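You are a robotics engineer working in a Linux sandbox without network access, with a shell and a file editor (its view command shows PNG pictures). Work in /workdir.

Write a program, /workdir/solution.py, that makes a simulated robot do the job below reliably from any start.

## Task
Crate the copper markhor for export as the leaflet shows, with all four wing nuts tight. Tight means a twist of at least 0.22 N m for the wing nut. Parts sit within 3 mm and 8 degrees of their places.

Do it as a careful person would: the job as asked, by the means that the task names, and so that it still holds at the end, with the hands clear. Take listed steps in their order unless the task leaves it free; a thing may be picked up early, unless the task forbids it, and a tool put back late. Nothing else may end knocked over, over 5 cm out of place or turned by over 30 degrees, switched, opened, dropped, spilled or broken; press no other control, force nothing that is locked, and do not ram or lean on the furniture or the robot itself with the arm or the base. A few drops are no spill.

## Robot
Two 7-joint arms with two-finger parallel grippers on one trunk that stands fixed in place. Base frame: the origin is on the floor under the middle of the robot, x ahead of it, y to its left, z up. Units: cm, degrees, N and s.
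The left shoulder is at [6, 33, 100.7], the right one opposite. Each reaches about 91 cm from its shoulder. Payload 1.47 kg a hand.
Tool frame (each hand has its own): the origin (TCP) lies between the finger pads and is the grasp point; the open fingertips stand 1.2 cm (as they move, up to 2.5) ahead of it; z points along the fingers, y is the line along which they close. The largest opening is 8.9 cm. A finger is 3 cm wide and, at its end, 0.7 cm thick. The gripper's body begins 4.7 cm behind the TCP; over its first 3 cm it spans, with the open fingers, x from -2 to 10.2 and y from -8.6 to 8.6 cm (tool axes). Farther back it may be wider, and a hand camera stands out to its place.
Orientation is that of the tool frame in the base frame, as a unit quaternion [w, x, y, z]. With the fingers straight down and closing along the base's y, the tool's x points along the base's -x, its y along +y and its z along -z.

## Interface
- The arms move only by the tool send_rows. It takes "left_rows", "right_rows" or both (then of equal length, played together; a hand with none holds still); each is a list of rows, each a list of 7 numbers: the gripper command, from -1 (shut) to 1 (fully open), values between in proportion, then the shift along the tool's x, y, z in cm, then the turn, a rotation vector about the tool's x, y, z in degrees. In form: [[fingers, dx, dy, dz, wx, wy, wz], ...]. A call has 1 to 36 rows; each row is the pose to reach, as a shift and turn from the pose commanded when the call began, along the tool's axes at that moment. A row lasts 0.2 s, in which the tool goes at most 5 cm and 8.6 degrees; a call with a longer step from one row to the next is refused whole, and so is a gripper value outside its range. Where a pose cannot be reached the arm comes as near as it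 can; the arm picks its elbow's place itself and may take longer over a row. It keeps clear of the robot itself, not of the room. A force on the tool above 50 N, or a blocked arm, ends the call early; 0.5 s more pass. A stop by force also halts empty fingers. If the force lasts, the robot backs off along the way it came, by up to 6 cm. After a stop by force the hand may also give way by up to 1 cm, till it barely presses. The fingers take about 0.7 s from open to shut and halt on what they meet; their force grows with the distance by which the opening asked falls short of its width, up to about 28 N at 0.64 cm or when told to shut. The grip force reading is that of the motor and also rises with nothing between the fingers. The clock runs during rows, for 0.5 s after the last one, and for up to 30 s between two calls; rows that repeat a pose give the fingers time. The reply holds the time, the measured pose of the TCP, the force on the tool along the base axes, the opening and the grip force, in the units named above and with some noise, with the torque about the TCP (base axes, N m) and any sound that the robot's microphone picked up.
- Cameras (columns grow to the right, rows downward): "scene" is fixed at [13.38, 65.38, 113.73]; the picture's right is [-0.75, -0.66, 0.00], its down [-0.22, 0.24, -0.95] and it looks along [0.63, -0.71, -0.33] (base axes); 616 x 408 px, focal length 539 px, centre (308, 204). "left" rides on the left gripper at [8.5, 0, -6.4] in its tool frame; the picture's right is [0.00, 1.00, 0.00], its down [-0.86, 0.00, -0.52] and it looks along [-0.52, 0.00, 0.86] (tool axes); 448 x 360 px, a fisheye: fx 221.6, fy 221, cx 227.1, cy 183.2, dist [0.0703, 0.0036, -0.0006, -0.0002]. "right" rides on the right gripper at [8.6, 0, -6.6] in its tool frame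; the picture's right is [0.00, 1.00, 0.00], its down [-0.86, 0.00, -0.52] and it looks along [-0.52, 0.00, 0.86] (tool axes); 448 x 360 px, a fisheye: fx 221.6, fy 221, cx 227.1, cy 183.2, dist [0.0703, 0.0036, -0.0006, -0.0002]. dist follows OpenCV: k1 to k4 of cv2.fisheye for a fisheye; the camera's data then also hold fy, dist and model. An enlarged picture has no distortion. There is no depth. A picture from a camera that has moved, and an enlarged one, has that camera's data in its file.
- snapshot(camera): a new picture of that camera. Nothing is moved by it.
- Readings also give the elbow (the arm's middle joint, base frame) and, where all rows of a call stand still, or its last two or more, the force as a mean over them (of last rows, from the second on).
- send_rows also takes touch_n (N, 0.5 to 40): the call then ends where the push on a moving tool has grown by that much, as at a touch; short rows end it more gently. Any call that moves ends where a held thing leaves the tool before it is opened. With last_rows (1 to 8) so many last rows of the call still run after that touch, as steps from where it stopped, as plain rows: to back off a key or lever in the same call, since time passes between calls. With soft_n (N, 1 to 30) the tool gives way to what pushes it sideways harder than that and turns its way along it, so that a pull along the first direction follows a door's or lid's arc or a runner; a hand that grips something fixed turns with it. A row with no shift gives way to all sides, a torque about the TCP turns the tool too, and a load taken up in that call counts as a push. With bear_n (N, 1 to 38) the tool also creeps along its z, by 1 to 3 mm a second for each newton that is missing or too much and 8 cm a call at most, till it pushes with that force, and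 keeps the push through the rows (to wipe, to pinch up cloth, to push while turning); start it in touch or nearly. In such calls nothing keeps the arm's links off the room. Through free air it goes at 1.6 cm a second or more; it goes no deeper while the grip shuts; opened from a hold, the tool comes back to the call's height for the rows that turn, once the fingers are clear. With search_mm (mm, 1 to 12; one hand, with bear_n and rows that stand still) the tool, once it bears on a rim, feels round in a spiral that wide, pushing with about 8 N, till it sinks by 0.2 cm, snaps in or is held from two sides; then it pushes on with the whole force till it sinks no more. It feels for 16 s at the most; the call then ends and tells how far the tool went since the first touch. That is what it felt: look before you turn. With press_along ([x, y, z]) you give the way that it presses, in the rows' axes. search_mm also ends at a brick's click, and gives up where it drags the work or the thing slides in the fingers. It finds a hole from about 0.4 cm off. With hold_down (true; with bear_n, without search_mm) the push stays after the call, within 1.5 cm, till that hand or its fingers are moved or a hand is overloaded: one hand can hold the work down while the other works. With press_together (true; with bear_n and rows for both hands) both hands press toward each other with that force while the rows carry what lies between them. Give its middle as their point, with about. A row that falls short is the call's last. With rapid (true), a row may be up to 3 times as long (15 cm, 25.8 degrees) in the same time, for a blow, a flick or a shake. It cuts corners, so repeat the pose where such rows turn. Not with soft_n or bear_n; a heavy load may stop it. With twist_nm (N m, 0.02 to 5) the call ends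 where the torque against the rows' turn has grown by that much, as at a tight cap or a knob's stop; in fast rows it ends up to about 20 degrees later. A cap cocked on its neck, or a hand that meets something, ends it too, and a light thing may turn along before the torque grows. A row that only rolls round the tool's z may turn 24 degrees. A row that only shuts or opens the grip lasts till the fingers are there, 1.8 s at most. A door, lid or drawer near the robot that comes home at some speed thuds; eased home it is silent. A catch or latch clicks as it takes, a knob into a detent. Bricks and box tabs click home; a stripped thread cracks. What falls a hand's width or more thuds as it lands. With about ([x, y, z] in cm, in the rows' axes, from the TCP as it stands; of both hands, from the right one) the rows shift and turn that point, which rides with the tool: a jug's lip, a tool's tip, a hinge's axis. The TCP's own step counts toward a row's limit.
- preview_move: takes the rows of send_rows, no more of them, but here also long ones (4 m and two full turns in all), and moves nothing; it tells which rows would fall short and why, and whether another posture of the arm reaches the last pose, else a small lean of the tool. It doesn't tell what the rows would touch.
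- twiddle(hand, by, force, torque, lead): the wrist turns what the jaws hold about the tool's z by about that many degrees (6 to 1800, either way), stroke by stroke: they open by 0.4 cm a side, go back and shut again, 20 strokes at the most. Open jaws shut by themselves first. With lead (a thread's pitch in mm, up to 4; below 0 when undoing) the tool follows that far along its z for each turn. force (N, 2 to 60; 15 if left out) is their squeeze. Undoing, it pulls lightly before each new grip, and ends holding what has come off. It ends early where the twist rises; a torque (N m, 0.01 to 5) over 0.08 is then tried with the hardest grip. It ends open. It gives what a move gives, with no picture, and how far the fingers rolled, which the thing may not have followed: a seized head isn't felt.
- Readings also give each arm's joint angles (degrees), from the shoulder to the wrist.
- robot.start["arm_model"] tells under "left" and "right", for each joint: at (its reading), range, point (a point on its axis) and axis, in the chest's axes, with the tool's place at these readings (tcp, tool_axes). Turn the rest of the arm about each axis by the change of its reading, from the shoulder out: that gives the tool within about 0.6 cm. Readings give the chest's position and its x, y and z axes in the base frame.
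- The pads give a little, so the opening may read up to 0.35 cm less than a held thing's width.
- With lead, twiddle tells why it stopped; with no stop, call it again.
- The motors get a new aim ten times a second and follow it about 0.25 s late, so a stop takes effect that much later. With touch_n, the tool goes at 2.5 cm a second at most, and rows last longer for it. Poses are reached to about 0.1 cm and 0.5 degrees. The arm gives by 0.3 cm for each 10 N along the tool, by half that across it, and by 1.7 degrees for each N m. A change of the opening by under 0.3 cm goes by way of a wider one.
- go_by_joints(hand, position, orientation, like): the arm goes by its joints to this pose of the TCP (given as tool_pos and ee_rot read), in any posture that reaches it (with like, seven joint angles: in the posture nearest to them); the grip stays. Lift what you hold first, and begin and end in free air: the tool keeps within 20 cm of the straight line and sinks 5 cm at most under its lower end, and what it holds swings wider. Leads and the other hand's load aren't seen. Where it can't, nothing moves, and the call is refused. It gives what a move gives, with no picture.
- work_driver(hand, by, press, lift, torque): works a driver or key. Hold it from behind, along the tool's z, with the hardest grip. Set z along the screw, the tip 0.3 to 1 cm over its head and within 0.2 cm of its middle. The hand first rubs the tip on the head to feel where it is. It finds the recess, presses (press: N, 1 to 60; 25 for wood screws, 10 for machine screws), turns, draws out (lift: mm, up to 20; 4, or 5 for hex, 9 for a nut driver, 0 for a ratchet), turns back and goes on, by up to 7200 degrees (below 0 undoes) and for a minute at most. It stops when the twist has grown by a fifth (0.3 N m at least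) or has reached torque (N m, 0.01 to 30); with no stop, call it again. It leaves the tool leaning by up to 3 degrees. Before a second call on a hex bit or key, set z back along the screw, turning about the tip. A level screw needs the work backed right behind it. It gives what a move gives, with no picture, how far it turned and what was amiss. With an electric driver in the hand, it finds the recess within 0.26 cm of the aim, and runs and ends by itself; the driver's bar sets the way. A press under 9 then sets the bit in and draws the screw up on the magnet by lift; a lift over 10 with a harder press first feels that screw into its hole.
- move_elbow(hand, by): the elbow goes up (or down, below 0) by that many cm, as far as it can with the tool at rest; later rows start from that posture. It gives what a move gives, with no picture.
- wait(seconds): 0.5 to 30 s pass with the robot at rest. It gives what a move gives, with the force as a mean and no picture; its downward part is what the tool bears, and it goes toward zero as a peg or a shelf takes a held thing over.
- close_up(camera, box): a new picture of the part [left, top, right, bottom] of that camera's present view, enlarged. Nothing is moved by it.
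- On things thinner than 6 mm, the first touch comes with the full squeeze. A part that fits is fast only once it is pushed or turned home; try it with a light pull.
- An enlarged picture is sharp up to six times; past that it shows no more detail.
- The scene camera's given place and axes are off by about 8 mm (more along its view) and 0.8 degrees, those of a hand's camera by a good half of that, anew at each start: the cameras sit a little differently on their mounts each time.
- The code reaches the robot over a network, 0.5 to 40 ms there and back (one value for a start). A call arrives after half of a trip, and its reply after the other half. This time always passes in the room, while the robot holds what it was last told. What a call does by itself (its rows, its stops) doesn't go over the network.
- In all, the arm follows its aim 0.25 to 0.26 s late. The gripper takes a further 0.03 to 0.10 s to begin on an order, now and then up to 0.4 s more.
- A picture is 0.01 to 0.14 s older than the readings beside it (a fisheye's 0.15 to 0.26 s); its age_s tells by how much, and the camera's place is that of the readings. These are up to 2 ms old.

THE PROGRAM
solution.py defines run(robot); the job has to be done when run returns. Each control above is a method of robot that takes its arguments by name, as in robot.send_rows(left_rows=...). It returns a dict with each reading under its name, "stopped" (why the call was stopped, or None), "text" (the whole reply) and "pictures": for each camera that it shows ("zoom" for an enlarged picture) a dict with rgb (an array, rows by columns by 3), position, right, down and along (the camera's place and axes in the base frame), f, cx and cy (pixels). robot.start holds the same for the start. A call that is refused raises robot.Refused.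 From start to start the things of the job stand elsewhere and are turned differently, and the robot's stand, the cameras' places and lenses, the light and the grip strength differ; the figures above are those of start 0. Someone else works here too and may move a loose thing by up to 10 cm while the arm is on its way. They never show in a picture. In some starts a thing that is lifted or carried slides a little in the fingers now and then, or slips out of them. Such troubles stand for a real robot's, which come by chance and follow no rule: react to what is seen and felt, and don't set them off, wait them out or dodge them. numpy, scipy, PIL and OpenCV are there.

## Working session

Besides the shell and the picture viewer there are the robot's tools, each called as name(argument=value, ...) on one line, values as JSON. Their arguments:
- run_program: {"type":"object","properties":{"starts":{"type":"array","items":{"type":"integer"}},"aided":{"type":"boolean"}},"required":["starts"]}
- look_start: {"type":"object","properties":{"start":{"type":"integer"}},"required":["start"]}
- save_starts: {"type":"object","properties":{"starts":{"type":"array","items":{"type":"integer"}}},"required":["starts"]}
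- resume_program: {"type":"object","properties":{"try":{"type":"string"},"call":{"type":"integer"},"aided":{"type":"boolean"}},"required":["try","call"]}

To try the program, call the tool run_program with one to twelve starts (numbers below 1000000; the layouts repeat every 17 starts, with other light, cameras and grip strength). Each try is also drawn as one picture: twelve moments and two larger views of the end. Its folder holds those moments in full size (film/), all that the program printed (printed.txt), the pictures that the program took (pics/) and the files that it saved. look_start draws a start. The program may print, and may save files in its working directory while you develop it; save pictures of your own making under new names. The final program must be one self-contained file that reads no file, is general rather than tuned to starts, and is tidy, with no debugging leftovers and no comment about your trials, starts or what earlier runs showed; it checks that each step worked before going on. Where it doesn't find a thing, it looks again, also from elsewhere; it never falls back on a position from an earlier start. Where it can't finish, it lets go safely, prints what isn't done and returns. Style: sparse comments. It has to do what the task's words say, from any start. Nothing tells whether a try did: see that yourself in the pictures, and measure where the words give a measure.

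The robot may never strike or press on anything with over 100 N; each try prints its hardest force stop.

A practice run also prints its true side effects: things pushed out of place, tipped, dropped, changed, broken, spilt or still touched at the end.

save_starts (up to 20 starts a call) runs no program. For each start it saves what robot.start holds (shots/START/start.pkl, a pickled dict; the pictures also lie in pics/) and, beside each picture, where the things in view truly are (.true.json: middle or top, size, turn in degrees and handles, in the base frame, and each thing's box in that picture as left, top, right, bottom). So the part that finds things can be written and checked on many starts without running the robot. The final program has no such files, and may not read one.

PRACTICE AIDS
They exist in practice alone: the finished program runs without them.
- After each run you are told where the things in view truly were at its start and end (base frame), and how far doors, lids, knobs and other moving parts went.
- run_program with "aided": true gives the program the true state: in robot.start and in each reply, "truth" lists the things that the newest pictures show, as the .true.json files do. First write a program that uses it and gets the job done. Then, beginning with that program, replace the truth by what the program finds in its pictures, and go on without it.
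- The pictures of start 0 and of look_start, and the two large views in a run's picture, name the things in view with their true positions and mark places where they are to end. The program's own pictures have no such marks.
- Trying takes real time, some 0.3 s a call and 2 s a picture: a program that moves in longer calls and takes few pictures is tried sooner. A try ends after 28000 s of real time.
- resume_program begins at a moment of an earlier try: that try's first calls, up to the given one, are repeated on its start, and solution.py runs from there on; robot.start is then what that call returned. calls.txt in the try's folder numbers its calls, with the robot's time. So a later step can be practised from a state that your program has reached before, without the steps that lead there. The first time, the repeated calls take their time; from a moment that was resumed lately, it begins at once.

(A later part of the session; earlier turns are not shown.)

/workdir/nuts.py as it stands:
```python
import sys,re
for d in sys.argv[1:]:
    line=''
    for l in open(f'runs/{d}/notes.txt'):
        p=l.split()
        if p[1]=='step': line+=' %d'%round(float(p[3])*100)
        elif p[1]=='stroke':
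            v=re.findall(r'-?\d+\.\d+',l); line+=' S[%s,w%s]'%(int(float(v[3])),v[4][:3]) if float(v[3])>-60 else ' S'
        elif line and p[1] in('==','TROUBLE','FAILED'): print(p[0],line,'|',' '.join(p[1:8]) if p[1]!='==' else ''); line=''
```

run_program(starts=[200,201,202,203,204,205,206,207,208,209,210,211])

```text
start 200: the program ran to its end; ended at 1792 s after 1493 calls; force stops 0; side effects: none; picture: runs/039_start200/film.png
truly, at the start (base frame, cm): foam bed middle [59.3, 4.4, 75.6], turned -74.0 degrees; copper markhor miniature middle [59.2, -14.0, 76.0], turned 6.0 degrees; grooved post middle [52.4, 19.0, 77.7], turned -89.0 degrees; grooved post middle [69.3, 11.5, 77.7], turned -110.0 degrees; grooved post middle [63.5, 19.3, 77.7], turned -97.0 degrees; grooved post middle [68.7, 18.0, 77.7], turned -100.0 degrees; long slat middle [73.9, 27.1, 75.8], turned -86.0 degrees; long slat middle [88.0, 27.1, 75.8], turned -81.0 degrees; long slat middle [76.9, 30.3, 75.8], turned -91.0 degrees; long slat middle [84.0, 25.0, 75.8], turned -90.0 degrees; short slat middle [56.0, 31.5, 75.8], turned -90.0 degrees; short slat middle [59.5, 31.5, 75.8], turned -90.0 degrees; short slat middle [63.0, 31.5, 75.8], turned -90.0 degrees; short slat middle [66.5, 31.5, 75.8], turned -90.0 degrees; crate lid middle [76.8, -38.2, 75.2], turned -106.0 degrees; wing nut middle [57.8, -25.9, 74.9], turned -64.0 degrees
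truly, at the end (base frame, cm): foam bed middle [75.5, -4.8, 77.8], turned -90.0 degrees; copper markhor miniature middle [75.3, -5.4, 79.6], turned -1.0 degrees; grooved post middle [81.9, -14.3, 79.9], turned -90.0 degrees; grooved post middle [81.9, 4.5, 79.9], turned -88.0 degrees; grooved post middle [69.2, 4.6, 79.9], turned -91.0 degrees; grooved post middle [69.2, -14.2, 79.9], turned -179.0 degrees; long slat middle [69.1, -4.8, 78.0], turned 90.0 degrees; long slat middle [82.0, -4.9, 81.7], turned -90.0 degrees; long slat middle [69.1, -4.8, 81.7], turned -90.0 degrees; long slat middle [82.0, -4.9, 78.0], turned -90.0 degrees; short slat middle [75.5, -14.3, 78.0], turned 180.0 degrees; short slat middle [75.6, 4.6, 78.0], turned 0.0 degrees; short slat middle [75.5, -14.3, 81.7], turned 180.0 degrees; short slat middle [75.6, 4.5, 81.7], turned 0.0 degrees; crate lid middle [75.6, -4.8, 84.8], turned 90.0 degrees; wing nut middle [69.1, -14.2, 85.3], turned -52.0 degrees
Setback: the wing nut was not gripped.

start 201: the program ran to its end; ended at 2880 s after 2149 calls; force stops 0; side effects: cr nut0 on the floor; picture: runs/039_start201/film.png
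truly, at the start (base frame, cm): foam bed middle [60.2, 4.8, 75.6], turned -88.0 degrees; copper markhor miniature middle [60.1, -8.1, 76.0], turned -5.0 degrees; grooved post middle [57.9, 20.2, 77.7], turned -84.0 degrees; grooved post middle [73.0, 9.5, 77.7], turned -97.0 degrees; grooved post middle [66.9, 20.8, 77.7], turned -75.0 degrees; grooved post middle [58.7, 14.3, 77.7], turned -109.0 degrees; long slat middle [72.4, 21.2, 75.8], turned -103.0 degrees; long slat middle [77.0, 25.0, 75.8], turned -90.0 degrees; long slat middle [86.3, 23.5, 75.8], turned -90.0 degrees; long slat middle [84.0, 25.0, 75.8], turned -90.0 degrees; short slat middle [56.0, 31.5, 75.8], turned -90.0 degrees; short slat middle [59.5, 31.5, 75.8], turned -90.0 degrees; short slat middle [63.0, 31.5, 75.8], turned -90.0 degrees; short slat middle [66.5, 31.5, 75.8], turned -90.0 degrees; crate lid middle [71.5, -33.5, 75.2], turned -92.0 degrees; wing nut middle [60.2, -26.3, 74.9], turned -78.0 degrees
truly, at the end (base frame, cm): foam bed middle [56.9, -5.4, 77.8], turned -89.0 degrees; copper markhor miniature middle [56.8, -5.9, 79.6], turned 1.0 degrees; grooved post middle [50.3, 3.9, 79.9], turned -89.0 degrees; grooved post middle [63.5, -14.7, 79.9], turned -90.0 degrees; grooved post middle [50.7, -14.9, 79.9], turned -178.0 degrees; grooved post middle [63.1, 4.1, 79.9], turned -90.0 degrees; long slat middle [50.5, -5.5, 78.0], turned -89.0 degrees; long slat middle [63.3, -5.3, 78.0], turned -89.0 degrees; long slat middle [63.3, -5.3, 81.7], turned 92.0 degrees; long slat middle [50.5, -5.5, 81.7], turned -89.0 degrees; short slat middle [57.0, -14.8, 78.0], turned -179.0 degrees; short slat middle [56.7, 4.0, 78.0], turned 1.0 degrees; short slat middle [57.1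, -14.8, 81.7], turned -179.0 degrees; short slat middle [56.7, 4.0, 81.7], turned 1.0 degrees; crate lid middle [56.8, -5.3, 84.8], turned -89.0 degrees; wing nut middle [60.3, -65.0, 0.7], turned 105.0 degrees
Setback: the left arm did not get where it was sent.
Setback: the long slat was not gripped.
Setback: the long slat slipped out of the left hand.
Setback: something slipped out of a hand.
Setback: the lid is not where it was.
Setback: the wing nut does not sit in its place.
Setback: the wing nut is out of reach.
Setback: the wing nut is out of reach.
Setback: the wing nut is out of reach.
Setback: the wing nut is not where it was.
Setback: the wing nut is out of reach.
Setback: the wing nut is out of reach.
Setback: the wing nut is out of reach.
Setback: the wing nut is out of reach.
FAILED the wing nut is out of reach

start 202: the program ran to its end; ended at 1891 s after 1566 calls; force stops 0; side effects: none; picture: runs/039_start202/film.png
truly, at the start (base frame, cm): foam bed middle [57.6, 3.3, 75.6], turned -72.0 degrees; copper markhor miniature middle [58.4, -13.5, 76.0], turned 0.0 degrees; grooved post middle [53.5, 20.0, 77.7], turned -111.0 degrees; grooved post middle [68.5, 12.4, 77.7], turned -110.0 degrees; grooved post middle [61.9, 19.1, 77.7], turned -107.0 degrees; grooved post middle [58.2, 13.9, 77.7], turned -107.0 degrees; long slat middle [70.1, 24.8, 75.8], turned -89.0 degrees; long slat middle [72.9, 28.1, 75.8], turned -93.0 degrees; long slat middle [80.2, 22.3, 75.8], turned -87.0 degrees; long slat middle [84.1, 26.6, 75.8], turned -88.0 degrees; short slat middle [56.0, 31.5, 75.8], turned -90.0 degrees; short slat middle [59.5, 31.5, 75.8], turned -90.0 degrees; short slat middle [63.0, 31.5, 75.8], turned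 -90.0 degrees; short slat middle [66.5, 31.5, 75.8], turned -90.0 degrees; crate lid middle [73.8, -31.7, 75.2], turned -84.0 degrees; wing nut middle [58.6, -25.0, 74.9], turned -58.0 degrees
truly, at the end (base frame, cm): foam bed middle [75.4, -5.1, 77.8], turned -90.0 degrees; copper markhor miniature middle [75.3, -5.6, 79.6], turned 0.0 degrees; grooved post middle [69.0, -14.5, 79.9], turned 180.0 degrees; grooved post middle [81.8, -14.5, 79.9], turned -88.0 degrees; grooved post middle [69.2, 4.3, 79.9], turned -93.0 degrees; grooved post middle [81.9, 4.3, 79.9], turned -89.0 degrees; long slat middle [69.0, -5.0, 78.0], turned 89.0 degrees; long slat middle [69.0, -5.1, 81.7], turned -91.0 degrees; long slat middle [81.8, -5.1, 78.0], turned -91.0 degrees; long slat middle [81.8, -5.1, 81.7], turned -91.0 degrees; short slat middle [75.3, -14.5, 78.0], turned 180.0 degrees; short slat middle [75.5, 4.3, 78.0], turned 0.0 degrees; short slat middle [75.4, -14.6, 81.7], turned 180.0 degrees; short slat middle [75.5, 4.2, 81.7], turned 0.0 degrees; crate lid middle [75.5, -5.0, 84.8], turned 90.0 degrees; wing nut middle [68.9, -14.4, 85.3], turned -41.0 degrees
Setback: the short slat slipped out of the left hand.
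Setback: something slipped out of a hand.
Setback: the wing nut slipped out of the right hand.

start 203: the program ran to its end; ended at 1881 s after 1542 calls; force stops 0; side effects: none; picture: runs/039_start203/film.png
truly, at the start (base frame, cm): foam bed middle [57.0, 6.3, 75.6], turned -84.0 degrees; copper markhor miniature middle [57.0, -7.6, 76.0], turned 2.0 degrees; grooved post middle [57.3, 20.9, 77.7], turned -87.0 degrees; grooved post middle [69.3, 15.3, 77.7], turned -78.0 degrees; grooved post middle [56.9, 12.5, 77.7], turned -91.0 degrees; grooved post middle [63.1, 14.6, 77.7], turned -104.0 degrees; long slat middle [73.5, 25.0, 75.8], turned -90.0 degrees; long slat middle [77.0, 25.0, 75.8], turned -90.0 degrees; long slat middle [90.0, 22.1, 75.8], turned -106.0 degrees; long slat middle [84.0, 25.0, 75.8], turned -90.0 degrees; short slat middle [56.0, 31.5, 75.8], turned -90.0 degrees; short slat middle [59.5, 31.5, 75.8], turned -90.0 degrees; short slat middle [63.0, 31.5, 75.8], turned -90.0 degrees; short slat middle [66.5, 31.5, 75.8], turned -90.0 degrees; crate lid middle [76.9, -37.1, 75.2], turned -66.0 degrees; wing nut middle [59.7, -24.0, 74.9], turned -75.0 degrees
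truly, at the end (base frame, cm): foam bed middle [75.3, -5.0, 77.8], turned -89.0 degrees; copper markhor miniature middle [75.2, -5.5, 79.6], turned 0.0 degrees; grooved post middle [68.9, -14.5, 79.9], turned 180.0 degrees; grooved post middle [69.0, 4.4, 79.9], turned -92.0 degrees; grooved post middle [81.8, 4.3, 79.9], turned -88.0 degrees; grooved post middle [81.8, -14.5, 79.9], turned -90.0 degrees; long slat middle [68.9, -5.1, 78.0], turned -90.0 degrees; long slat middle [81.8, -5.1, 78.0], turned -90.0 degrees; long slat middle [81.8, -5.1, 81.7], turned 90.0 degrees; long slat middle [68.9, -5.1, 81.7], turned 90.0 degrees; short slat middle [75.4, -14.5, 78.0], turned -180.0 degrees; short slat middle [75.4, 4.3, 78.0], turned 0.0 degrees; short slat middle [75.3, -14.5, 81.7], turned -180.0 degrees; short slat middle [75.4, 4.3, 81.7], turned 0.0 degrees; crate lid middle [75.4, -5.0, 84.8], turned -90.0 degrees; wing nut middle [68.9, -14.4, 85.3], turned -42.0 degrees
Setback: the wing nut is not where it was.

start 204: the program ran to its end; ended at 1960 s after 1600 calls; force stops 0; side effects: none; picture: runs/039_start204/film.png
truly, at the start (base frame, cm): foam bed middle [59.7, 5.6, 75.6], turned -99.0 degrees; copper markhor miniature middle [60.2, -9.6, 76.0], turned 9.0 degrees; grooved post middle [55.4, 22.3, 77.7], turned -68.0 degrees; grooved post middle [67.2, 19.1, 77.7], turned -64.0 degrees; grooved post middle [69.4, 13.8, 77.7], turned -74.0 degrees; grooved post middle [57.6, 12.8, 77.7], turned -64.0 degrees; long slat middle [73.5, 25.0, 75.8], turned -90.0 degrees; long slat middle [77.0, 25.0, 75.8], turned -90.0 degrees; long slat middle [80.5, 25.0, 75.8], turned -90.0 degrees; long slat middle [86.1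, 18.8, 75.8], turned -73.0 degrees; short slat middle [56.0, 31.5, 75.8], turned -90.0 degrees; short slat middle [59.5, 31.5, 75.8], turned -90.0 degrees; short slat middle [63.0, 31.5, 75.8], turned -90.0 degrees; short slat middle [66.5, 31.5, 75.8], turned -90.0 degrees; crate lid middle [72.8, -35.5, 75.2], turned -99.0 degrees; wing nut middle [61.1, -23.6, 74.9], turned -92.0 degrees
truly, at the end (base frame, cm): foam bed middle [75.4, -4.9, 77.8], turned 90.0 degrees; copper markhor miniature middle [75.2, -5.3, 79.6], turned 0.0 degrees; grooved post middle [69.1, -14.4, 79.9], turned -180.0 degrees; grooved post middle [69.0, 4.4, 79.9], turned -92.0 degrees; grooved post middle [81.9, -14.3, 79.9], turned -88.0 degrees; grooved post middle [81.8, 4.5, 79.9], turned 1.0 degrees; long slat middle [69.0, -4.9, 78.0], turned -90.0 degrees; long slat middle [81.8, -4.9, 78.0], turned -90.0 degrees; long slat middle [81.8, -4.9, 81.7], turned -90.0 degrees; long slat middle [69.0, -4.9, 81.7], turned 90.0 degrees; short slat middle [75.4, -14.4, 78.0], turned -180.0 degrees; short slat middle [75.4, 4.4, 78.0], turned 0.0 degrees; short slat middle [75.5, -14.4, 81.7], turned -180.0 degrees; short slat middle [75.5, 4.4, 81.7], turned 0.0 degrees; crate lid middle [75.4, -5.0, 84.8], turned -90.0 degrees; wing nut middle [69.0, -14.3, 85.3], turned -47.0 degrees
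Setback: the long slat does not go into its place.

start 205: the program ran to its end; ended at 1987 s after 1643 calls; force stops 0; side effects: none; picture: runs/039_start205/film.png
truly, at the start (base frame, cm): foam bed middle [58.2, 3.6, 75.6], turned -89.0 degrees; copper markhor miniature middle [56.1, -9.0, 76.0], turned 2.0 degrees; grooved post middle [57.6, 18.8, 77.7], turned -113.0 degrees; grooved post middle [69.0, 14.6, 77.7], turned -87.0 degrees; grooved post middle [66.4, 19.5, 77.7], turned -51.0 degrees; grooved post middle [58.3, 11.1, 77.7], turned -65.0 degrees; long slat middle [72.3, 28.1, 75.8], turned -82.0 degrees; long slat middle [77.0, 25.0, 75.8], turned -90.0 degrees; long slat middle [80.5, 25.0, 75.8], turned -90.0 degrees; long slat middle [84.0, 25.0, 75.8], turned -90.0 degrees; short slat middle [56.0, 31.5, 75.8], turned -90.0 degrees; short slat middle [59.5, 31.5, 75.8], turned -90.0 degrees; short slat middle [63.0, 31.5, 75.8], turned -90.0 degrees; short slat middle [66.5, 31.5, 75.8], turned -90.0 degrees; crate lid middle [75.1, -32.7, 75.2], turned -114.0 degrees; wing nut middle [55.7, -25.4, 74.9], turned -124.0 degrees
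truly, at the end (base frame, cm): foam bed middle [75.4, -5.0, 77.8], turned -90.0 degrees; copper markhor miniature middle [75.3, -5.5, 79.6], turned 0.0 degrees; grooved post middle [69.1, 4.4, 79.9], turned -92.0 degrees; grooved post middle [81.8, -14.5, 79.9], turned 0.0 degrees; grooved post middle [68.9, -14.3, 79.9], turned -89.0 degrees; grooved post middle [81.9, 4.4, 79.9], turned 0.0 degrees; long slat middle [81.8, -5.0, 78.0], turned 90.0 degrees; long slat middle [69.0, -4.9, 78.0], turned 89.0 degrees; long slat middle [69.0, -4.9, 81.7], turned 89.0 degrees; long slat middle [81.8, -5.0, 81.7], turned -90.0 degrees; short slat middle [75.4, -14.3, 78.0], turned 179.0 degrees; short slat middle [75.5, 4.4, 78.0], turned -1.0 degrees; short slat middle [75.3, -14.4, 81.7], turned 179.0 degrees; short slat middle [75.5, 4.4, 81.7], turned 0.0 degrees; crate lid middle [75.5, -5.0, 84.8], turned -90.0 degrees; wing nut middle [68.9, -14.3, 85.3], turned -47.0 degrees
Setback: the wing nut was not gripped.

start 206: the program ran to its end; ended at 2177 s after 1820 calls; force stops 0; side effects: none; picture: runs/039_start206/film.png
truly, at the start (base frame, cm): foam bed middle [57.6, 9.3, 75.6], turned -81.0 degrees; copper markhor miniature middle [57.7, -10.9, 76.0], turned 6.0 degrees; grooved post middle [55.4, 21.6, 77.7], turned -116.0 degrees; grooved post middle [71.6, 10.8, 77.7], turned -86.0 degrees; grooved post middle [69.8, 16.3, 77.7], turned -67.0 degrees; grooved post middle [63.6, 19.0, 77.7], turned -121.0 degrees; long slat middle [73.5, 25.0, 75.8], turned -90.0 degrees; long slat middle [77.0, 25.0, 75.8], turned -90.0 degrees; long slat middle [80.5, 25.0, 75.8], turned -90.0 degrees; long slat middle [84.0, 25.0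, 75.8], turned -90.0 degrees; short slat middle [56.0, 31.5, 75.8], turned -90.0 degrees; short slat middle [59.5, 31.5, 75.8], turned -90.0 degrees; short slat middle [63.0, 31.5, 75.8], turned -90.0 degrees; short slat middle [66.5, 31.5, 75.8], turned -90.0 degrees; crate lid middle [77.3, -30.7, 75.2], turned -71.0 degrees; wing nut middle [59.8, -22.5, 74.9], turned -85.0 degrees
truly, at the end (base frame, cm): foam bed middle [75.4, -4.9, 77.8], turned -90.0 degrees; copper markhor miniature middle [75.3, -5.4, 79.6], turned 0.0 degrees; grooved post middle [69.0, -14.3, 79.9], turned 180.0 degrees; grooved post middle [81.8, 4.4, 79.9], turned -90.0 degrees; grooved post middle [69.0, 4.5, 79.9], turned -90.0 degrees; grooved post middle [81.8, -14.3, 79.9], turned -90.0 degrees; long slat middle [69.0, -5.0, 78.0], turned -90.0 degrees; long slat middle [81.8, -5.0, 78.0], turned -90.0 degrees; long slat middle [69.0, -5.0, 81.7], turned 90.0 degrees; long slat middle [81.8, -5.0, 81.7], turned -90.0 degrees; short slat middle [75.4, -14.4, 78.0], turned 180.0 degrees; short slat middle [75.4, 4.4, 78.0], turned 0.0 degrees; short slat middle [75.4, -14.3, 81.7], turned -180.0 degrees; short slat middle [75.4, 4.4, 81.7], turned 0.0 degrees; crate lid middle [75.5, -5.0, 84.8], turned -90.0 degrees; wing nut middle [68.9, -14.3, 85.3], turned -63.0 degrees
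Setback: the wing nut does not sit in its place.

start 207: the program ran to its end; ended at 1823 s after 1534 calls; force stops 0; side effects: none; picture: runs/039_start207/film.png
truly, at the start (base frame, cm): foam bed middle [58.9, 4.8, 75.6], turned -93.0 degrees; copper markhor miniature middle [59.9, -8.1, 76.0], turned 0.0 degrees; grooved post middle [55.9, 20.4, 77.7], turned -98.0 degrees; grooved post middle [62.3, 19.8, 77.7], turned -122.0 degrees; grooved post middle [54.2, 14.6, 77.7], turned -51.0 degrees; grooved post middle [62.8, 11.0, 77.7], turned -103.0 degrees; long slat middle [69.7, 19.8, 75.8], turned -90.0 degrees; long slat middle [86.6, 16.3, 75.8], turned -90.0 degrees; long slat middle [76.7, 28.7, 75.8], turned -95.0 degrees; long slat middle [91.0, 18.0, 75.8], turned -105.0 degrees; short slat middle [56.0, 31.5, 75.8], turned -90.0 degrees; short slat middle [59.5, 31.5, 75.8], turned -90.0 degrees; short slat middle [63.0, 31.5, 75.8], turned -90.0 degrees; short slat middle [66.5, 31.5, 75.8], turned -90.0 degrees; crate lid middle [86.8, -31.3, 75.2], turned -88.0 degrees; wing nut middle [71.3, -20.6, 74.9], turned -102.0 degrees
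truly, at the end (base frame, cm): foam bed middle [75.3, -5.0, 77.8], turned -90.0 degrees; copper markhor miniature middle [75.3, -5.5, 79.6], turned -1.0 degrees; grooved post middle [69.0, -14.4, 79.9], turned 180.0 degrees; grooved post middle [69.1, 4.4, 79.9], turned -93.0 degrees; grooved post middle [81.7, -14.4, 79.9], turned -3.0 degrees; grooved post middle [81.9, 4.4, 79.9], turned -90.0 degrees; long slat middle [69.0, -5.0, 78.0], turned -90.0 degrees; long slat middle [81.8, -5.0, 78.0], turned -90.0 degrees; long slat middle [69.0, -5.0, 81.7], turned -90.0 degrees; long slat middle [81.8, -5.0, 81.7], turned 90.0 degrees; short slat middle [75.3, -14.3, 78.0], turned -180.0 degrees; short slat middle [75.5, 4.4, 78.0], turned 0.0 degrees; short slat middle [75.3, -14.3, 81.7], turned -180.0 degrees; short slat middle [75.4, 4.4, 81.7], turned 0.0 degrees; crate lid middle [75.5, -5.0, 84.8], turned -90.0 degrees; wing nut middle [68.9, -14.3, 85.3], turned 132.0 degrees

start 208: the program ran to its end; ended at 2222 s after 1740 calls; force stops 2, the hardest at 50 N; side effects: cr nut0 on the floor; picture: runs/039_start208/film.png
truly, at the start (base frame, cm): foam bed middle [56.7, 8.8, 75.6], turned -85.0 degrees; copper markhor miniature middle [55.9, -10.6, 76.0], turned -1.0 degrees; grooved post middle [56.3, 19.8, 77.7], turned -80.0 degrees; grooved post middle [63.1, 22.5, 77.7], turned -107.0 degrees; grooved post middle [70.0, 11.5, 77.7], turned -121.0 degrees; grooved post middle [65.3, 17.0, 77.7], turned -82.0 degrees; long slat middle [71.3, 27.9, 75.8], turned -77.0 degrees; long slat middle [90.6, 12.7, 75.8], turned -114.0 degrees; long slat middle [77.5, 27.2, 75.8], turned -85.0 degrees; long slat middle [84.1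, 23.9, 75.8], turned -90.0 degrees; short slat middle [56.0, 31.5, 75.8], turned -90.0 degrees; short slat middle [59.5, 31.5, 75.8], turned -90.0 degrees; short slat middle [63.0, 31.5, 75.8], turned -90.0 degrees; short slat middle [66.5, 31.5, 75.8], turned -90.0 degrees; crate lid middle [74.0, -33.8, 75.2], turned -95.0 degrees; wing nut middle [57.0, -26.5, 74.9], turned -93.0 degrees
truly, at the end (base frame, cm): foam bed middle [56.4, -5.7, 77.8], turned -89.0 degrees; copper markhor miniature middle [56.4, -6.0, 79.6], turned 1.0 degrees; grooved post middle [49.9, 3.6, 79.9], turned 90.0 degrees; grooved post middle [50.2, -15.3, 79.9], turned -178.0 degrees; grooved post middle [62.7, 3.8, 79.9], turned -89.0 degrees; grooved post middle [63.0, -15.0, 79.9], turned -90.0 degrees; long slat middle [50.0, -5.8, 78.0], turned -89.0 degrees; long slat middle [62.9, -5.6, 78.0], turned 91.0 degrees; long slat middle [50.0, -5.9, 81.7], turned 91.0 degrees; long slat middle [62.9, -5.6, 81.7], turned -89.0 degrees; short slat middle [56.7, -15.2, 78.0], turned -179.0 degrees; short slat middle [56.3, 3.6, 78.0], turned 1.0 degrees; short slat middle [56.7, -15.2, 81.7], turned -179.0 degrees; short slat middle [56.3, 3.6, 81.7], turned 1.0 degrees; crate lid middle [56.5, -5.7, 84.8], turned -89.0 degrees; wing nut middle [32.9, -2.8, 0.6], turned -164.0 degrees
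Setback: the post slipped out of the left hand.
Setback: the crate is not where it was.
Setback: the wing nut does not sit in its place.
Setback: the left arm did not get where it was sent.
Setback: the left arm did not get where it was sent.
Setback: the wing nut slipped out of the left hand.
Setback: something slipped out of a hand.
Setback: the wing nut is not where it was.
Setback: the wing nut is not where it was.
Setback: the wing nut is out of reach.
Setback: the wing nut is not where it was.
FAILED the wing nut is not where it was

start 209: the program ran to its end; ended at 1971 s after 1596 calls; force stops 0; side effects: none; picture: runs/039_start209/film.png
truly, at the start (base frame, cm): foam bed middle [57.2, 6.2, 75.6], turned -102.0 degrees; copper markhor miniature middle [57.0, -11.3, 76.0], turned 11.0 degrees; grooved post middle [55.2, 21.8, 77.7], turned -93.0 degrees; grooved post middle [63.1, 19.2, 77.7], turned -105.0 degrees; grooved post middle [54.9, 17.4, 77.7], turned -103.0 degrees; grooved post middle [72.9, 10.2, 77.7], turned -95.0 degrees; long slat middle [71.8, 22.0, 75.8], turned -111.0 degrees; long slat middle [77.0, 25.0, 75.8], turned -90.0 degrees; long slat middle [80.5, 25.0, 75.8], turned -90.0 degrees; long slat middle [84.0, 25.0, 75.8], turned -90.0 degrees; short slat middle [56.0, 31.5, 75.8], turned -90.0 degrees; short slat middle [59.5, 31.5, 75.8], turned -90.0 degrees; short slat middle [63.0, 31.5, 75.8], turned -90.0 degrees; short slat middle [66.5, 31.5, 75.8], turned -90.0 degrees; crate lid middle [76.1, -31.5, 75.2], turned -84.0 degrees; wing nut middle [63.5, -26.0, 74.9], turned -71.0 degrees
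truly, at the end (base frame, cm): foam bed middle [75.4, -4.9, 77.8], turned 90.0 degrees; copper markhor miniature middle [75.3, -5.5, 79.6], turned 0.0 degrees; grooved post middle [69.1, -14.3, 79.9], turned -178.0 degrees; grooved post middle [69.1, 4.4, 79.9], turned -90.0 degrees; grooved post middle [81.8, -14.4, 79.9], turned 0.0 degrees; grooved post middle [81.9, 4.4, 79.9], turned -88.0 degrees; long slat middle [69.0, -4.9, 78.0], turned -90.0 degrees; long slat middle [81.9, -5.0, 78.0], turned -90.0 degrees; long slat middle [69.0, -4.9, 81.7], turned 90.0 degrees; long slat middle [81.9, -5.0, 81.7], turned 90.0 degrees; short slat middle [75.4, -14.3, 78.0], turned 179.0 degrees; short slat middle [75.5, 4.4, 78.0], turned 0.0 degrees; short slat middle [75.4, -14.3, 81.7], turned 180.0 degrees; short slat middle [75.5, 4.4, 81.7], turned 0.0 degrees; crate lid middle [75.4, -5.0, 84.8], turned 90.0 degrees; wing nut middle [81.8, 4.4, 85.3], turned -11.0 degrees
Setback: the foam is not where it was.
Setback: the long slat slipped out of the left hand.
Setback: the short slat slipped out of the left hand.
Setback: the crate does not stand between its cleats.

start 210: the program ran to its end; ended at 2212 s after 1788 calls; force stops 0; side effects: none; picture: runs/039_start210/film.png
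truly, at the start (base frame, cm): foam bed middle [57.8, 5.7, 75.6], turned -85.0 degrees; copper markhor miniature middle [59.3, -12.6, 76.0], turned 8.0 degrees; grooved post middle [53.8, 18.7, 77.7], turned -113.0 degrees; grooved post middle [52.6, 13.8, 77.7], turned -78.0 degrees; grooved post middle [68.5, 19.8, 77.7], turned -98.0 degrees; grooved post middle [66.0, 13.4, 77.7], turned -87.0 degrees; long slat middle [72.0, 22.5, 75.8], turned -91.0 degrees; long slat middle [87.9, 24.6, 75.8], turned -83.0 degrees; long slat middle [76.3, 26.8, 75.8], turned -96.0 degrees; long slat middle [92.5, 24.2, 75.8], turned -100.0 degrees; short slat middle [56.0, 31.5, 75.8], turned -90.0 degrees; short slat middle [59.5, 31.5, 75.8], turned -90.0 degrees; short slat middle [63.0, 31.5, 75.8], turned -90.0 degrees; short slat middle [66.5, 31.5, 75.8], turned -90.0 degrees; crate lid middle [73.4, -37.1, 75.2], turned -96.0 degrees; wing nut middle [58.7, -26.1, 74.9], turned -63.0 degrees
truly, at the end (base frame, cm): foam bed middle [75.3, -5.2, 77.8], turned -90.0 degrees; copper markhor miniature middle [75.3, -5.7, 79.6], turned 0.0 degrees; grooved post middle [69.1, 4.3, 79.9], turned -93.0 degrees; grooved post middle [81.8, 4.2, 79.9], turned 2.0 degrees; grooved post middle [69.0, -14.5, 79.9], turned 179.0 degrees; grooved post middle [81.7, -14.6, 79.9], turned 1.0 degrees; long slat middle [69.0, -5.2, 78.0], turned -90.0 degrees; long slat middle [81.8, -5.2, 81.7], turned 89.0 degrees; long slat middle [81.8, -5.2, 78.0], turned -91.0 degrees; long slat middle [69.0, -5.1, 81.7], turned -90.0 degrees; short slat middle [75.4, -14.6, 78.0], turned 180.0 degrees; short slat middle [75.4, 4.2, 78.0], turned 0.0 degrees; short slat middle [75.4, -14.6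, 81.7], turned 180.0 degrees; short slat middle [75.5, 4.1, 81.7], turned 0.0 degrees; crate lid middle [75.4, -5.1, 84.8], turned -90.0 degrees; wing nut middle [68.9, -14.5, 85.3], turned -57.0 degrees
Setback: the post slipped out of the left hand.
Setback: the left arm did not get where it was sent.
Setback: the left arm did not get where it was sent.
Setback: the long slat slipped out of the left hand.
Setback: the wing nut was not gripped.
Setback: the pallet slipped out of the right hand.

start 211: the program ran to its end; ended at 1755 s after 1457 calls; force stops 0; side effects: none; picture: runs/039_start211/film.png
truly, at the start (base frame, cm): foam bed middle [57.3, 2.9, 75.6], turned -102.0 degrees; copper markhor miniature middle [59.5, -12.2, 76.0], turned -10.0 degrees; grooved post middle [55.6, 20.3, 77.7], turned -108.0 degrees; grooved post middle [71.7, 10.3, 77.7], turned -105.0 degrees; grooved post middle [53.1, 15.0, 77.7], turned -85.0 degrees; grooved post middle [65.8, 11.1, 77.7], turned -85.0 degrees; long slat middle [71.4, 22.5, 75.8], turned -105.0 degrees; long slat middle [77.0, 25.0, 75.8], turned -90.0 degrees; long slat middle [80.1, 20.3, 75.8], turned -83.0 degrees; long slat middle [84.0, 25.0, 75.8], turned -90.0 degrees; short slat middle [56.0, 31.5, 75.8], turned -90.0 degrees; short slat middle [59.5, 31.5, 75.8], turned -90.0 degrees; short slat middle [63.0, 31.5, 75.8], turned -90.0 degrees; short slat middle [66.5, 31.5, 75.8], turned -90.0 degrees; crate lid middle [77.7, -34.8, 75.2], turned -83.0 degrees; wing nut middle [54.5, -25.5, 74.9], turned -56.0 degrees
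truly, at the end (base frame, cm): foam bed middle [75.3, -5.0, 77.8], turned -90.0 degrees; copper markhor miniature middle [75.3, -5.5, 79.6], turned 0.0 degrees; grooved post middle [69.0, -14.4, 79.9], turned -177.0 degrees; grooved post middle [69.0, 4.4, 79.9], turned -92.0 degrees; grooved post middle [81.7, -14.5, 79.9], turned -90.0 degrees; grooved post middle [81.8, 4.4, 79.9], turned -90.0 degrees; long slat middle [68.9, -5.0, 78.0], turned 90.0 degrees; long slat middle [68.9, -5.0, 81.7], turned 90.0 degrees; long slat middle [81.8, -5.0, 78.0], turned 90.0 degrees; long slat middle [81.8, -5.1, 81.7], turned -90.0 degrees; short slat middle [75.3, -14.4, 78.0], turned 179.0 degrees; short slat middle [75.4, 4.4, 78.0], turned 0.0 degrees; short slat middle [75.3, -14.4, 81.7], turned 179.0 degrees; short slat middle [75.4, 4.4, 81.7], turned 0.0 degrees; crate lid middle [75.4, -5.0, 84.8], turned -90.0 degrees; wing nut middle [68.9, -14.4, 85.3], turned -42.0 degrees
```

```bash
cd /workdir; for s in 200 201 202 203 204 205 206 207 208 209 210 211; do echo $s $(grep -E 'DISPLACED|TROUBLE' runs/039_start$s/notes.txt | cut -c1-40 | tr '\n' ';') $(grep '==' runs/039_start$s/notes.txt | tail -1); done; python3 nuts.py 039_start20{0,2,3,4,5,6,7,9} 039_start21{0,1} | cut -c1-200 | head -90
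```

```text
200 615 TROUBLE the wing nut was not gripped; 1491 == 19 built; real 5253 s, clock 1790
201 434 TROUBLE the left arm did not get whe;553 TROUBLE the long slat was not grippe;716 TROUBLE the long slat slipped out of;717 TROUBLE something slipped out of a h;897 TROUBLE the lid is not where it was;1034 TROUBLE the wing nut does not sit i;1277 TROUBLE the wing nut is out of reac;1300 TROUBLE the wing nut is out of reac;1413 TROUBLE the wing nut is out of reac;1649 TROUBLE the wing nut is not where i;1919 TROUBLE the wing nut is out of reac;1961 TROUBLE the wing nut is out of reac;2020 TROUBLE the wing nut is out of reac;2140 TROUBLE the wing nut is out of reac; 1176 == 18 built; real 2049 s, clock 1379
202 343 DISPLACED;467 TROUBLE the short slat slipped out o;468 TROUBLE something slipped out of a h;837 TROUBLE the wing nut slipped out of ; 1565 == 19 built; real 5418 s, clock 1889
203 510 DISPLACED;775 TROUBLE the wing nut is not where it; 1541 == 19 built; real 5373 s, clock 1879
204 529 TROUBLE the long slat does not go in; 1599 == 19 built; real 5605 s, clock 1958
205 402 DISPLACED;847 TROUBLE the wing nut was not gripped; 1642 == 19 built; real 5748 s, clock 1985
206 344 DISPLACED;843 TROUBLE the wing nut does not sit in; 1819 == 19 built; real 5657 s, clock 2174
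207 341 DISPLACED; 1533 == 19 built; real 5034 s, clock 1821
208 239 TROUBLE the post slipped out of the ;635 TROUBLE the crate is not where it wa;916 TROUBLE the wing nut does not sit in;1492 TROUBLE the left arm did not get wh;1493 TROUBLE the left arm did not get wh;1494 TROUBLE the wing nut slipped out of;1495 TROUBLE something slipped out of a ;1561 TROUBLE the wing nut is not where i;1627 TROUBLE the wing nut is not where i;1706 TROUBLE the wing nut is out of reac;1735 TROUBLE the wing nut is not where i; 1048 == 18 built; real 1931 s, clock 1164
209 69 TROUBLE the foam is not where it was;511 TROUBLE the long slat slipped out of;629 TROUBLE the short slat slipped out o;1569 TROUBLE the crate does not stand be; 1595 == 19 built; real 5528 s, clock 1969
210 209 TROUBLE the post slipped out of the ;456 TROUBLE the left arm did not get whe;457 TROUBLE the left arm did not get whe;530 TROUBLE the long slat slipped out of;890 TROUBLE the wing nut was not gripped;1746 TROUBLE the pallet slipped out of t; 1787 == 19 built; real 5847 s, clock 2210
211 1456 == 19 built; real 5048 s, clock 1753
907  S S S S S S S S S S S S 2 3 -1 -4 13 18 16 18 23 21 21 29 31 31 30 31 31 32 36 35 38 S[-46,w1.3] | 
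1032  S S S S S S S S S S S S 10 22 19 22 S 26 13 25 25 30 35 29 31 34 31 29 36 33 37 37 39 S[24,w1.3] | 
1155  S S S S S S S S S S S S 1 -1 2 5 2 5 3 1 3 S 11 17 22 19 24 36 32 34 33 36 29 38 37 38 S[-17,w1.3] | 
1266  S S S S S S S S S S S S 6 3 0 3 2 0 3 5 9 6 13 12 15 32 30 29 21 37 35 38 S[-38,w1.3] | 
1325  7 4 -3 -4 18 30 35 27 32 31 31 S 27 33 33 33 45 S[80,w1.3] | 
1373  7 4 -7 4 28 32 35 32 30 37 38 S[0,w1.3] | 
1411  10 4 4 11 35 37 38 S[-26,w1.3] | 
1457  2 -2 1 -3 15 25 30 34 29 36 35 34 39 S | 
997  S S S S S S S S S S S S 7 7 14 14 14 15 20 19 19 24 25 29 34 33 30 32 28 39 S[-46,w1.3] | 
1118  S S S S S S S S S S S S 5 -3 -9 17 25 S 26 26 27 25 25 28 36 30 32 30 30 37 36 30 37 45 S[23,w1.4] | 
1235  S S S S S S S S S S S S 2 0 3 -3 2 2 2 1 4 S 20 8 21 28 21 29 35 27 36 33 33 33 35 33 39 S[-19,w1.3] | 
1349  S S S S S S S S S S S S 2 3 2 4 4 1 -1 10 9 13 19 25 24 31 29 33 33 32 35 36 41 S[-38,w1.3] | 
1400  0 2 -5 -1 20 32 31 29 27 28 S 32 41 S[95,w1.3] | 
1455  5 3 3 1 15 32 35 33 32 32 36 38 35 42 S[-11,w1.4] | 
1490  6 5 2 -4 19 40 S[-27,w1.3] | 
1538  3 1 -2 4 25 27 32 32 33 34 40 S | 
983  S S S S S S S S S S S S 1 2 -7 9 8 14 12 21 19 22 27 14 26 22 32 30 35 31 27 34 40 S | 
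1104  S S S S S S S S S S S S 2 -7 3 16 24 S 21 30 19 32 31 34 28 33 35 32 34 35 36 35 38 S[35,w1.3] | 
1214  S S S S S S S S S S S S 1 -1 7 -2 5 7 5 5 5 S 9 13 17 25 29 28 31 32 32 36 38 S[3,w1.4] | 
1324  S S S S S S S S S S S S -3 2 1 -1 0 0 5 0 4 S[30,w1.3] -3 25 17 28 25 29 34 31 38 S[-44,w1.3] | 
1370  2 4 1 1 21 23 31 S 36 41 S[94,w1.3] | 
1424  0 -1 -7 -6 13 27 36 33 36 30 34 36 37 33 40 S[-6,w1.3] | 
1466  3 -2 -4 -1 22 29 33 36 40 S[-15,w1.3] | 
1512  4 2 -2 -2 14 33 28 33 35 37 39 S | 
1024  S S S S S S S S S S S S -1 -3 -6 10 11 6 21 3 24 19 17 25 22 27 29 29 29 36 35 28 32 33 36 41 S | 
1142  S S S S S S S S S S S S 16 19 25 20 S 26 19 24 29 35 35 36 29 36 32 35 33 35 37 38 42 S[32,w1.3] | 
1266  S S S S S S S S S S S S 2 4 2 1 -3 4 5 -2 -1 S 20 12 28 26 22 27 36 30 35 32 33 34 37 41 S[-21,w1.3] | 
1390  S S S S S S S S S S S S -1 -1 3 -1 3 1 -1 -5 11 12 16 22 24 29 33 32 33 33 35 35 35 37 38 42 S[-46,w1.3] | 
1434  4 4 3 -1 24 32 32 30 33 32 42 S[85,w1.3] | 
1481  0 7 1 -8 18 26 29 32 26 35 34 39 S[-4,w1.3] | 
1516  2 2 -8 -11 36 43 S[-24,w1.3] | 
1569  5 1 -8 -6 21 26 32 33 33 34 36 S 41 S[99,w1.3] | 
1069  S S S S S S S S S S S S -1 1 -1 4 13 17 17 20 18 19 25 29 31 33 29 34 34 30 33 31 34 35 31 39 S | 
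1193  S S S S S S S S S S S S 14 14 27 26 S 25 27 29 29 32 34 35 34 31 32 31 34 34 36 31 39 S[35,w1.3] | 
1314  S S S S S S S S S S S S -2 2 7 -4 3 3 -3 4 4 S -7 14 25 25 30 33 30 31 20 34 33 37 37 39 S[-21,w1.3] | 
1426  S S S S S S S S S S S S -4 1 -2 4 2 6 1 5 10 11 16 19 22 34 30 34 32 35 37 35 41 S[-33,w1.3] | 
1480  3 1 1 -4 17 35 29 34 S 33 33 35 37 44 S[86,w1.3] | 
1531  3 -2 -5 -4 23 28 31 35 36 36 35 35 35 40 S[0,w1.4] | 
1566  3 0 4 -12 9 43 S[-23,w1.3] | 
1611  -4 1 -3 -4 21 28 29 30 31 33 38 S | 
1274  S S S S S S S S S S S S 2 -5 12 11 9 20 14 21 17 21 22 28 21 35 30 32 31 34 37 33 31 36 S 40 S[98,w1.3] | 
1386  S S S S S S S S S S S S 3 -2 -1 13 24 25 S 26 24 28 30 35 33 29 37 31 34 40 S[45,w1.3] | 
1496  S S S S S S S S S S S S 1 5 2 -2 -2 -4 -1 4 3 S 22 13 20 27 23 36 32 31 29 40 S[-12,w1.3] | 
1610  S S S S S S S S S S S S 3 2 3 4 6 5 -2 6 10 11 9 18 19 25 34 31 33 35 36 34 31 40 S[-34,w1.3] | 
1653  9 6 -2 -1 30 28 36 35 36 37 34 41 S[75,w1.3] | 
1705  5 4 0 -3 23 23 29 30 33 36 33 36 37 35 38 S[0,w1.3] | 
1743  10 6 2 6 33 33 40 S[-19,w1.3] | 
1792  11 0 0 0 30 28 34 32 36 31 30 32 31 38 S | 
995  S S S S S S S S S S S S -1 1 -4 13 8 6 8 16 16 15 16 26 24 20 30 26 30 34 29 33 37 36 35 32 37 37 41 S | 
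1106  S S S S S S S S S S S S 17 18 26 26 S 18 30 28 33 27 31 35 35 36 33 32 35 31 38 S[40,w1.3] | 
1224  S S S S S S S S S S S S 2 1 4 2 3 0 1 3 1 S 17 20 20 27 32 34 33 30 30 33 36 35 36 42 S[-22,w1.3] | 
1334  S S S S S S S S S S S S 1 2 1 4 5 11 1 4 4 6 16 14 23 24 34 34 36 36 31 36 33 40 S[-39,w1.3] | 
1378  8 2 1 -1 34 29 31 34 41 S[90,w1.3] | 
1425  9 0 4 2 3 24 28 29 34 33 31 30 35 38 S[-2,w1.3] | 
1462  11 3 2 8 35 42 S[-27,w1.3] | 
1506  3 1 1 3 25 31 33 28 31 32 38 S | 
1004  S S S S S S S S S S S S 5 6 6 -8 10 15 17 18 20 23 24 30 28 22 28 35 30 33 34 26 38 S[-55,w1.3] | 
1120  S S S S S S S S S S S S 14 21 22 27 S 28 21 28 29 30 30 33 36 32 36 29 34 38 S[41,w1.3] | 
1237  S S S S S S S S S S S S 5 3 -2 -3 4 3 2 5 5 S 9 14 19 14 26 22 36 32 34 34 32 35 39 S[-13,w1.3] | 
1352  S S S S S S S S S S S S -2 5 3 2 6 -1 -3 -3 13 17 8 21 25 22 33 29 33 34 33 35 41 S[-41,w1.3] | 
1399  6 10 -1 6 29 26 24 37 S 25 39 S[91,w1.3] | 
1453  6 -3 2 -4 18 23 30 35 34 32 31 37 37 37 40 S[-5,w1.4] | 
1497  2 0 0 0 28 31 36 38 46 S[-29,w1.3] | 
1542  11 -1 -5 18 27 34 27 33 37 40 S | 
1188  S S S S S S S S S S S S 13 15 18 18 10 22 10 17 22 24 27 28 34 33 33 28 32 31 33 33 34 34 38 41 S | 
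1305  S S S S S S S S S S S S 14 14 22 23 S 26 25 31 19 31 35 33 36 34 32 35 36 30 34 41 S[36,w1.3] | 
1423  S S S S S S S S S S S S 1 -1 1 0 -2 4 1 5 4 S 16 20 19 28 33 31 32 34 33 35 34 32 38 S[-18,w1.3] | 
1540  S S S S S S S S S S S S -1 1 3 4 8 5 4 1 4 S[24,w1.3] 18 22 28 28 33 32 30 30 33 34 36 37 39 S[-53,w1.3] | 
1589  2 7 -2 -6 23 33 29 34 28 35 30 40 S[78,w1.3] | 
1637  7 3 1 -3 16 28 28 36 35 30 32 29 40 S[-4,w1.3] | 
1677  10 1 -1 -2 35 37 44 S[-26,w1.3] | 
1731  6 2 -5 -4 25 34 30 34 31 35 S 37 37 43 S[93,w1.3] | 
910  S S S S S S S S S S S S 6 10 14 11 11 18 19 22 26 29 28 23 28 31 29 32 34 36 38 31 35 33 38 35 38 38 35 33 42 S | 
1021  S S S S S S S S S S S S -4 19 23 22 28 S 14 30 20 32 33 36 31 34 37 40 S[50,w1.3] | 
1145  S S S S S S S S S S S S 2 2 1 -1 4 1 -2 4 -1 S 14 16 22 28 26 35 32 35 34 31 36 34 33 38 S[-11,w1.3] | 
1251  S S S S S S S S S S S S 5 5 3 5 4 6 -1 -1 6 S[30,w1.3] -2 2 14 33 33 33 38 S[-34,w1.3] | 
1290  4 1 -4 -6 35 33 31 42 S[93,w1.3] | 
1341  2 -1 -1 -3 14 18 26 30 33 36 34 35 36 37 35 41 S[0,w1.3] | 
1376  5 -2 -5 -5 22 38 S[-18,w1.3] | 
1426  10 0 -3 -6 15 26 32 30 34 35 37 34 38 S | 
```

```bash
cd /workdir; w(){ awk -v a=$2 -v b=$3 '$1>=a&&$1<=b' runs/039_start$1/notes.txt | grep -v -E '   shares|crate (left|right)' | cut -c1-150; echo; }; w 201 985 1050; w 206 795 850; w 208 870 925
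```

```text
986 down <0.08 0.02 0.47|-0.0 0.0 0.2> [-0.70 1.00 0.00]
987   ~ row 3 (right hand): it sank and bears again, or is held from two sides []
987 felt [0.09 -0.12 -0.63] [0.40 0.10 0.20]
988 down <-0.06 0.04 -0.16|-0.1 -0.0 -0.2> [0.50 0.70 1.00]
992 sight wing nut 0.84 <-0.32 0.22 -0.04|-0.1 -0.4 -8.3>
992   off wing nut [0.76 0.08 0.22 8.57]
998 rod 0.82 0.74 [0.15 -0.03 0.00] [-0.09 -0.13 0.00]
998 sight wing nut 0.79 <-0.80 0.23 -1.01|-0.0 0.4 -9.6>
1004 down <-0.00 0.04 -0.53|-0.1 -0.0 -0.0> [0.50 0.60 -0.40]
1008 sight wing nut 0.84 <-0.02 -0.04 -0.06|-0.1 -0.1 -10.7>
1008   off wing nut [0.12 0.34 0.60 1.05]
1014 sight wing nut 0.82 <1.50 -0.15 -0.30|-6.6 13.2 -9.9>
1014   off wing nut [1.07 1.33 0.53 60.75]
1024 sight wing nut 0.84 <-0.10 -0.01 -0.14|-0.9 1.9 0.3>
1024   off wing nut [1.00 1.25 0.72 61.01]
1034 sight wing nut 0.83 <-0.01 0.01 0.06|-0.7 0.5 -1.2>
1034   off wing nut [1.03 1.25 0.70 62.29]
1034 TROUBLE the wing nut does not sit in its place
1048 guess wing nut 0.61 [49.76 -13.57 85.18] 17.24

798 sight wing nut 0.82 <1.60 -0.03 0.53|0.3 9.1 0.2>
798   off wing nut [1.72 0.19 1.03 9.03]
806 rod 0.96 0.70 [0.20 0.04 0.00] [-0.15 -0.04 0.00]
806 sight wing nut 0.81 <-1.65 -0.02 -0.87|0.0 4.7 -0.5>
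813 down <-0.05 -0.02 0.14|-0.3 -0.1 -0.2> [-0.50 0.20 0.60]
817 sight wing nut 0.83 <0.35 0.05 0.10|-0.1 -0.3 5.1>
817   off wing nut [0.15 0.08 0.26 5.40]
823 sight wing nut 0.78 <2.35 -0.28 0.27|1.1 8.5 2.3>
823   off wing nut [1.77 1.79 0.81 37.53]
833 sight wing nut 0.66 <-1.49 0.33 -1.54|0.8 8.8 -4.9>
833   off wing nut [0.71 0.58 1.34 44.80]
843 sight wing nut 0.75 <0.64 -0.60 -1.35|-8.0 -2.5 -24.6>
843   off wing nut [0.56 1.04 2.82 67.02]
843 TROUBLE the wing nut does not sit in its place

872 down <-0.01 -0.02 -0.60|-0.2 0.2 0.1> [0.80 0.20 -0.40]
876 sight wing nut 0.88 <-0.95 0.78 0.49|-0.7 9.5 -2.0>
876   off wing nut [0.96 0.42 0.42 9.93]
882 rod 0.84 0.75 [-0.19 -0.13 0.00] [-0.02 -0.02 0.00]
882 sight wing nut 0.80 <0.52 0.49 0.29|-0.3 5.6 -1.3>
885 down <0.02 0.19 -0.58|-0.2 0.1 -0.1> [-0.10 0.10 0.20]
889 sight wing nut 0.79 <-0.59 0.63 0.03|-0.5 4.5 -6.8>
889   off wing nut [0.48 0.52 0.69 7.30]
891   ~  ['heard: thud']
895 sight wing nut 0.71 <-1.72 0.86 -1.75|1.7 -3.8 -20.1>
895   off wing nut [0.40 1.92 1.60 72.61]
906 sight wing nut 0.96 <0.79 -0.48 -0.52|-6.4 -5.3 -0.8>
906   off wing nut [0.52 1.12 2.28 74.17]
916 sight wing nut 0.69 <0.65 -0.24 0.31|12.3 -14.1 47.3>
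916   off wing nut [0.83 0.52 2.26 31.73]
916 TROUBLE the wing nut does not sit in its place
```

```bash
cd /workdir; w(){ awk -v a=$2 -v b=$3 '$1>=a&&$1<=b' runs/039_start$1/notes.txt | grep -v -E 'crate (left|right)' | cut -c1-150; echo; }; w 201 964 1014; w 206 770 823; w 208 850 895
```

```text
964    shares [0.84]
965    shares [0.84]
966    shares [0.85]
967    shares [0.72]
972 check wing nut 1.00 <-0.35 -0.13 0.00|0.0 0.0 2.6>
975 gripped wing nut 1.42 <0.04 0.04 0.00|-0.2 -0.0 -0.2> [0.30 0.90 1.20]
981    shares [0.81]
983    shares [0.98]
983    shares [0.77]
983 rod 0.98 0.77 [0.13 -0.16 0.00] [-0.04 -0.11 0.00]
983    shares [0.85 0.92]
983 sight wing nut 0.88 <-0.05 -0.04 0.06|0.0 -0.1 -16.0>
986 down <0.08 0.02 0.47|-0.0 0.0 0.2> [-0.70 1.00 0.00]
987   ~ row 3 (right hand): it sank and bears again, or is held from two sides []
987 felt [0.09 -0.12 -0.63] [0.40 0.10 0.20]
988 down <-0.06 0.04 -0.16|-0.1 -0.0 -0.2> [0.50 0.70 1.00]
990    shares [0.82]
992    shares [0.73 0.97]
992 sight wing nut 0.84 <-0.32 0.22 -0.04|-0.1 -0.4 -8.3>
992   off wing nut [0.76 0.08 0.22 8.57]
996    shares [0.81]
998    shares [0.82]
998    shares [0.74]
998 rod 0.82 0.74 [0.15 -0.03 0.00] [-0.09 -0.13 0.00]
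998    shares [0.79 0.56]
998 sight wing nut 0.79 <-0.80 0.23 -1.01|-0.0 0.4 -9.6>
1004 down <-0.00 0.04 -0.53|-0.1 -0.0 -0.0> [0.50 0.60 -0.40]
1006    shares [0.83]
1008    shares [0.84]
1008 sight wing nut 0.84 <-0.02 -0.04 -0.06|-0.1 -0.1 -10.7>
1008   off wing nut [0.12 0.34 0.60 1.05]
1012    shares [0.80]
1014    shares [0.42 0.56]
1014 sight wing nut 0.82 <1.50 -0.15 -0.30|-6.6 13.2 -9.9>
1014   off wing nut [1.07 1.33 0.53 60.75]

771    shares [0.75]
773    shares [0.68]
773    shares [0.66]
773 rod 0.68 0.66 [-0.15 0.18 0.00] [-0.14 -0.08 0.00]
773    shares [0.97 0.80]
773 sight wing nut 0.88 <-0.18 -0.07 0.03|0.1 0.1 1.3>
775 down <0.09 0.02 0.53|-0.1 -0.1 0.3> [-0.60 0.10 0.70]
776   ~ row 3 (right hand): it sank and bears again, or is held from two sides []
776 felt [-0.61 0.41 -0.74] [0.50 0.00 1.50]
777 down <0.79 0.09 -0.30|0.6 -0.5 -0.2> [0.00 0.50 -0.10]
779    shares [0.74]
781    shares [0.89 0.76]
781 sight wing nut 0.82 <0.49 -0.03 0.14|0.1 0.0 1.4>
781   off wing nut [2.03 0.25 0.17 1.50]
787    shares [0.75]
789    shares [0.95]
789    shares [0.62]
789 rod 0.95 0.62 [0.16 0.06 0.00] [-0.16 -0.04 0.00]
789    shares [0.98 0.56]
789 sight wing nut 0.86 <-0.80 -0.01 -0.45|0.4 -16.6 -0.0>
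794 down <0.09 -0.02 0.23|0.4 -0.1 -0.3> [-0.40 0.00 0.30]
796    shares [0.72]
798    shares [0.81 0.60]
798 sight wing nut 0.82 <1.60 -0.03 0.53|0.3 9.1 0.2>
798   off wing nut [1.72 0.19 1.03 9.03]
804    shares [0.75]
806    shares [0.96]
806    shares [0.70]
806 rod 0.96 0.70 [0.20 0.04 0.00] [-0.15 -0.04 0.00]
806    shares [0.79 0.32]
806 sight wing nut 0.81 <-1.65 -0.02 -0.87|0.0 4.7 -0.5>
813 down <-0.05 -0.02 0.14|-0.3 -0.1 -0.2> [-0.50 0.20 0.60]
815    shares [0.75]
817    shares [0.86 0.80]
817 sight wing nut 0.83 <0.35 0.05 0.10|-0.1 -0.3 5.1>
817   off wing nut [0.15 0.08 0.26 5.40]
821    shares [0.75]
823    shares [0.44 0.62]
823 sight wing nut 0.78 <2.35 -0.28 0.27|1.1 8.5 2.3>
823   off wing nut [1.77 1.79 0.81 37.53]

854 down <-0.07 0.07 0.14|0.2 -0.0 0.2> [-1.50 0.10 0.70]
856    shares [0.67]
858    shares [0.58 0.77]
858 sight wing nut 0.81 <-0.42 0.43 -0.29|-0.6 -5.6 -0.9>
858   off wing nut [1.31 0.17 0.32 11.26]
864    shares [0.79]
866    shares [0.50]
866    shares [0.81]
866 rod 0.73 0.81 [-0.04 -0.15 0.00] [-0.03 -0.02 0.00]
866    shares [0.70 0.83]
866 sight wing nut 0.76 <-0.29 0.42 -0.03|-0.3 -0.5 -3.9>
872 down <-0.01 -0.02 -0.60|-0.2 0.2 0.1> [0.80 0.20 -0.40]
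874    shares [0.81]
876    shares [0.73 0.77]
876 sight wing nut 0.88 <-0.95 0.78 0.49|-0.7 9.5 -2.0>
876   off wing nut [0.96 0.42 0.42 9.93]
880    shares [0.80]
882    shares [0.84]
882    shares [0.75]
882 rod 0.84 0.75 [-0.19 -0.13 0.00] [-0.02 -0.02 0.00]
882    shares [0.73]
882 sight wing nut 0.80 <0.52 0.49 0.29|-0.3 5.6 -1.3>
885 down <0.02 0.19 -0.58|-0.2 0.1 -0.1> [-0.10 0.10 0.20]
887    shares [0.80]
889    shares [0.67 0.67]
889 sight wing nut 0.79 <-0.59 0.63 0.03|-0.5 4.5 -6.8>
889   off wing nut [0.48 0.52 0.69 7.30]
891   ~  ['heard: thud']
893    shares [0.80]
895    shares [0.18 0.23]
895 sight wing nut 0.71 <-1.72 0.86 -1.75|1.7 -3.8 -20.1>
895   off wing nut [0.40 1.92 1.60 72.61]
```

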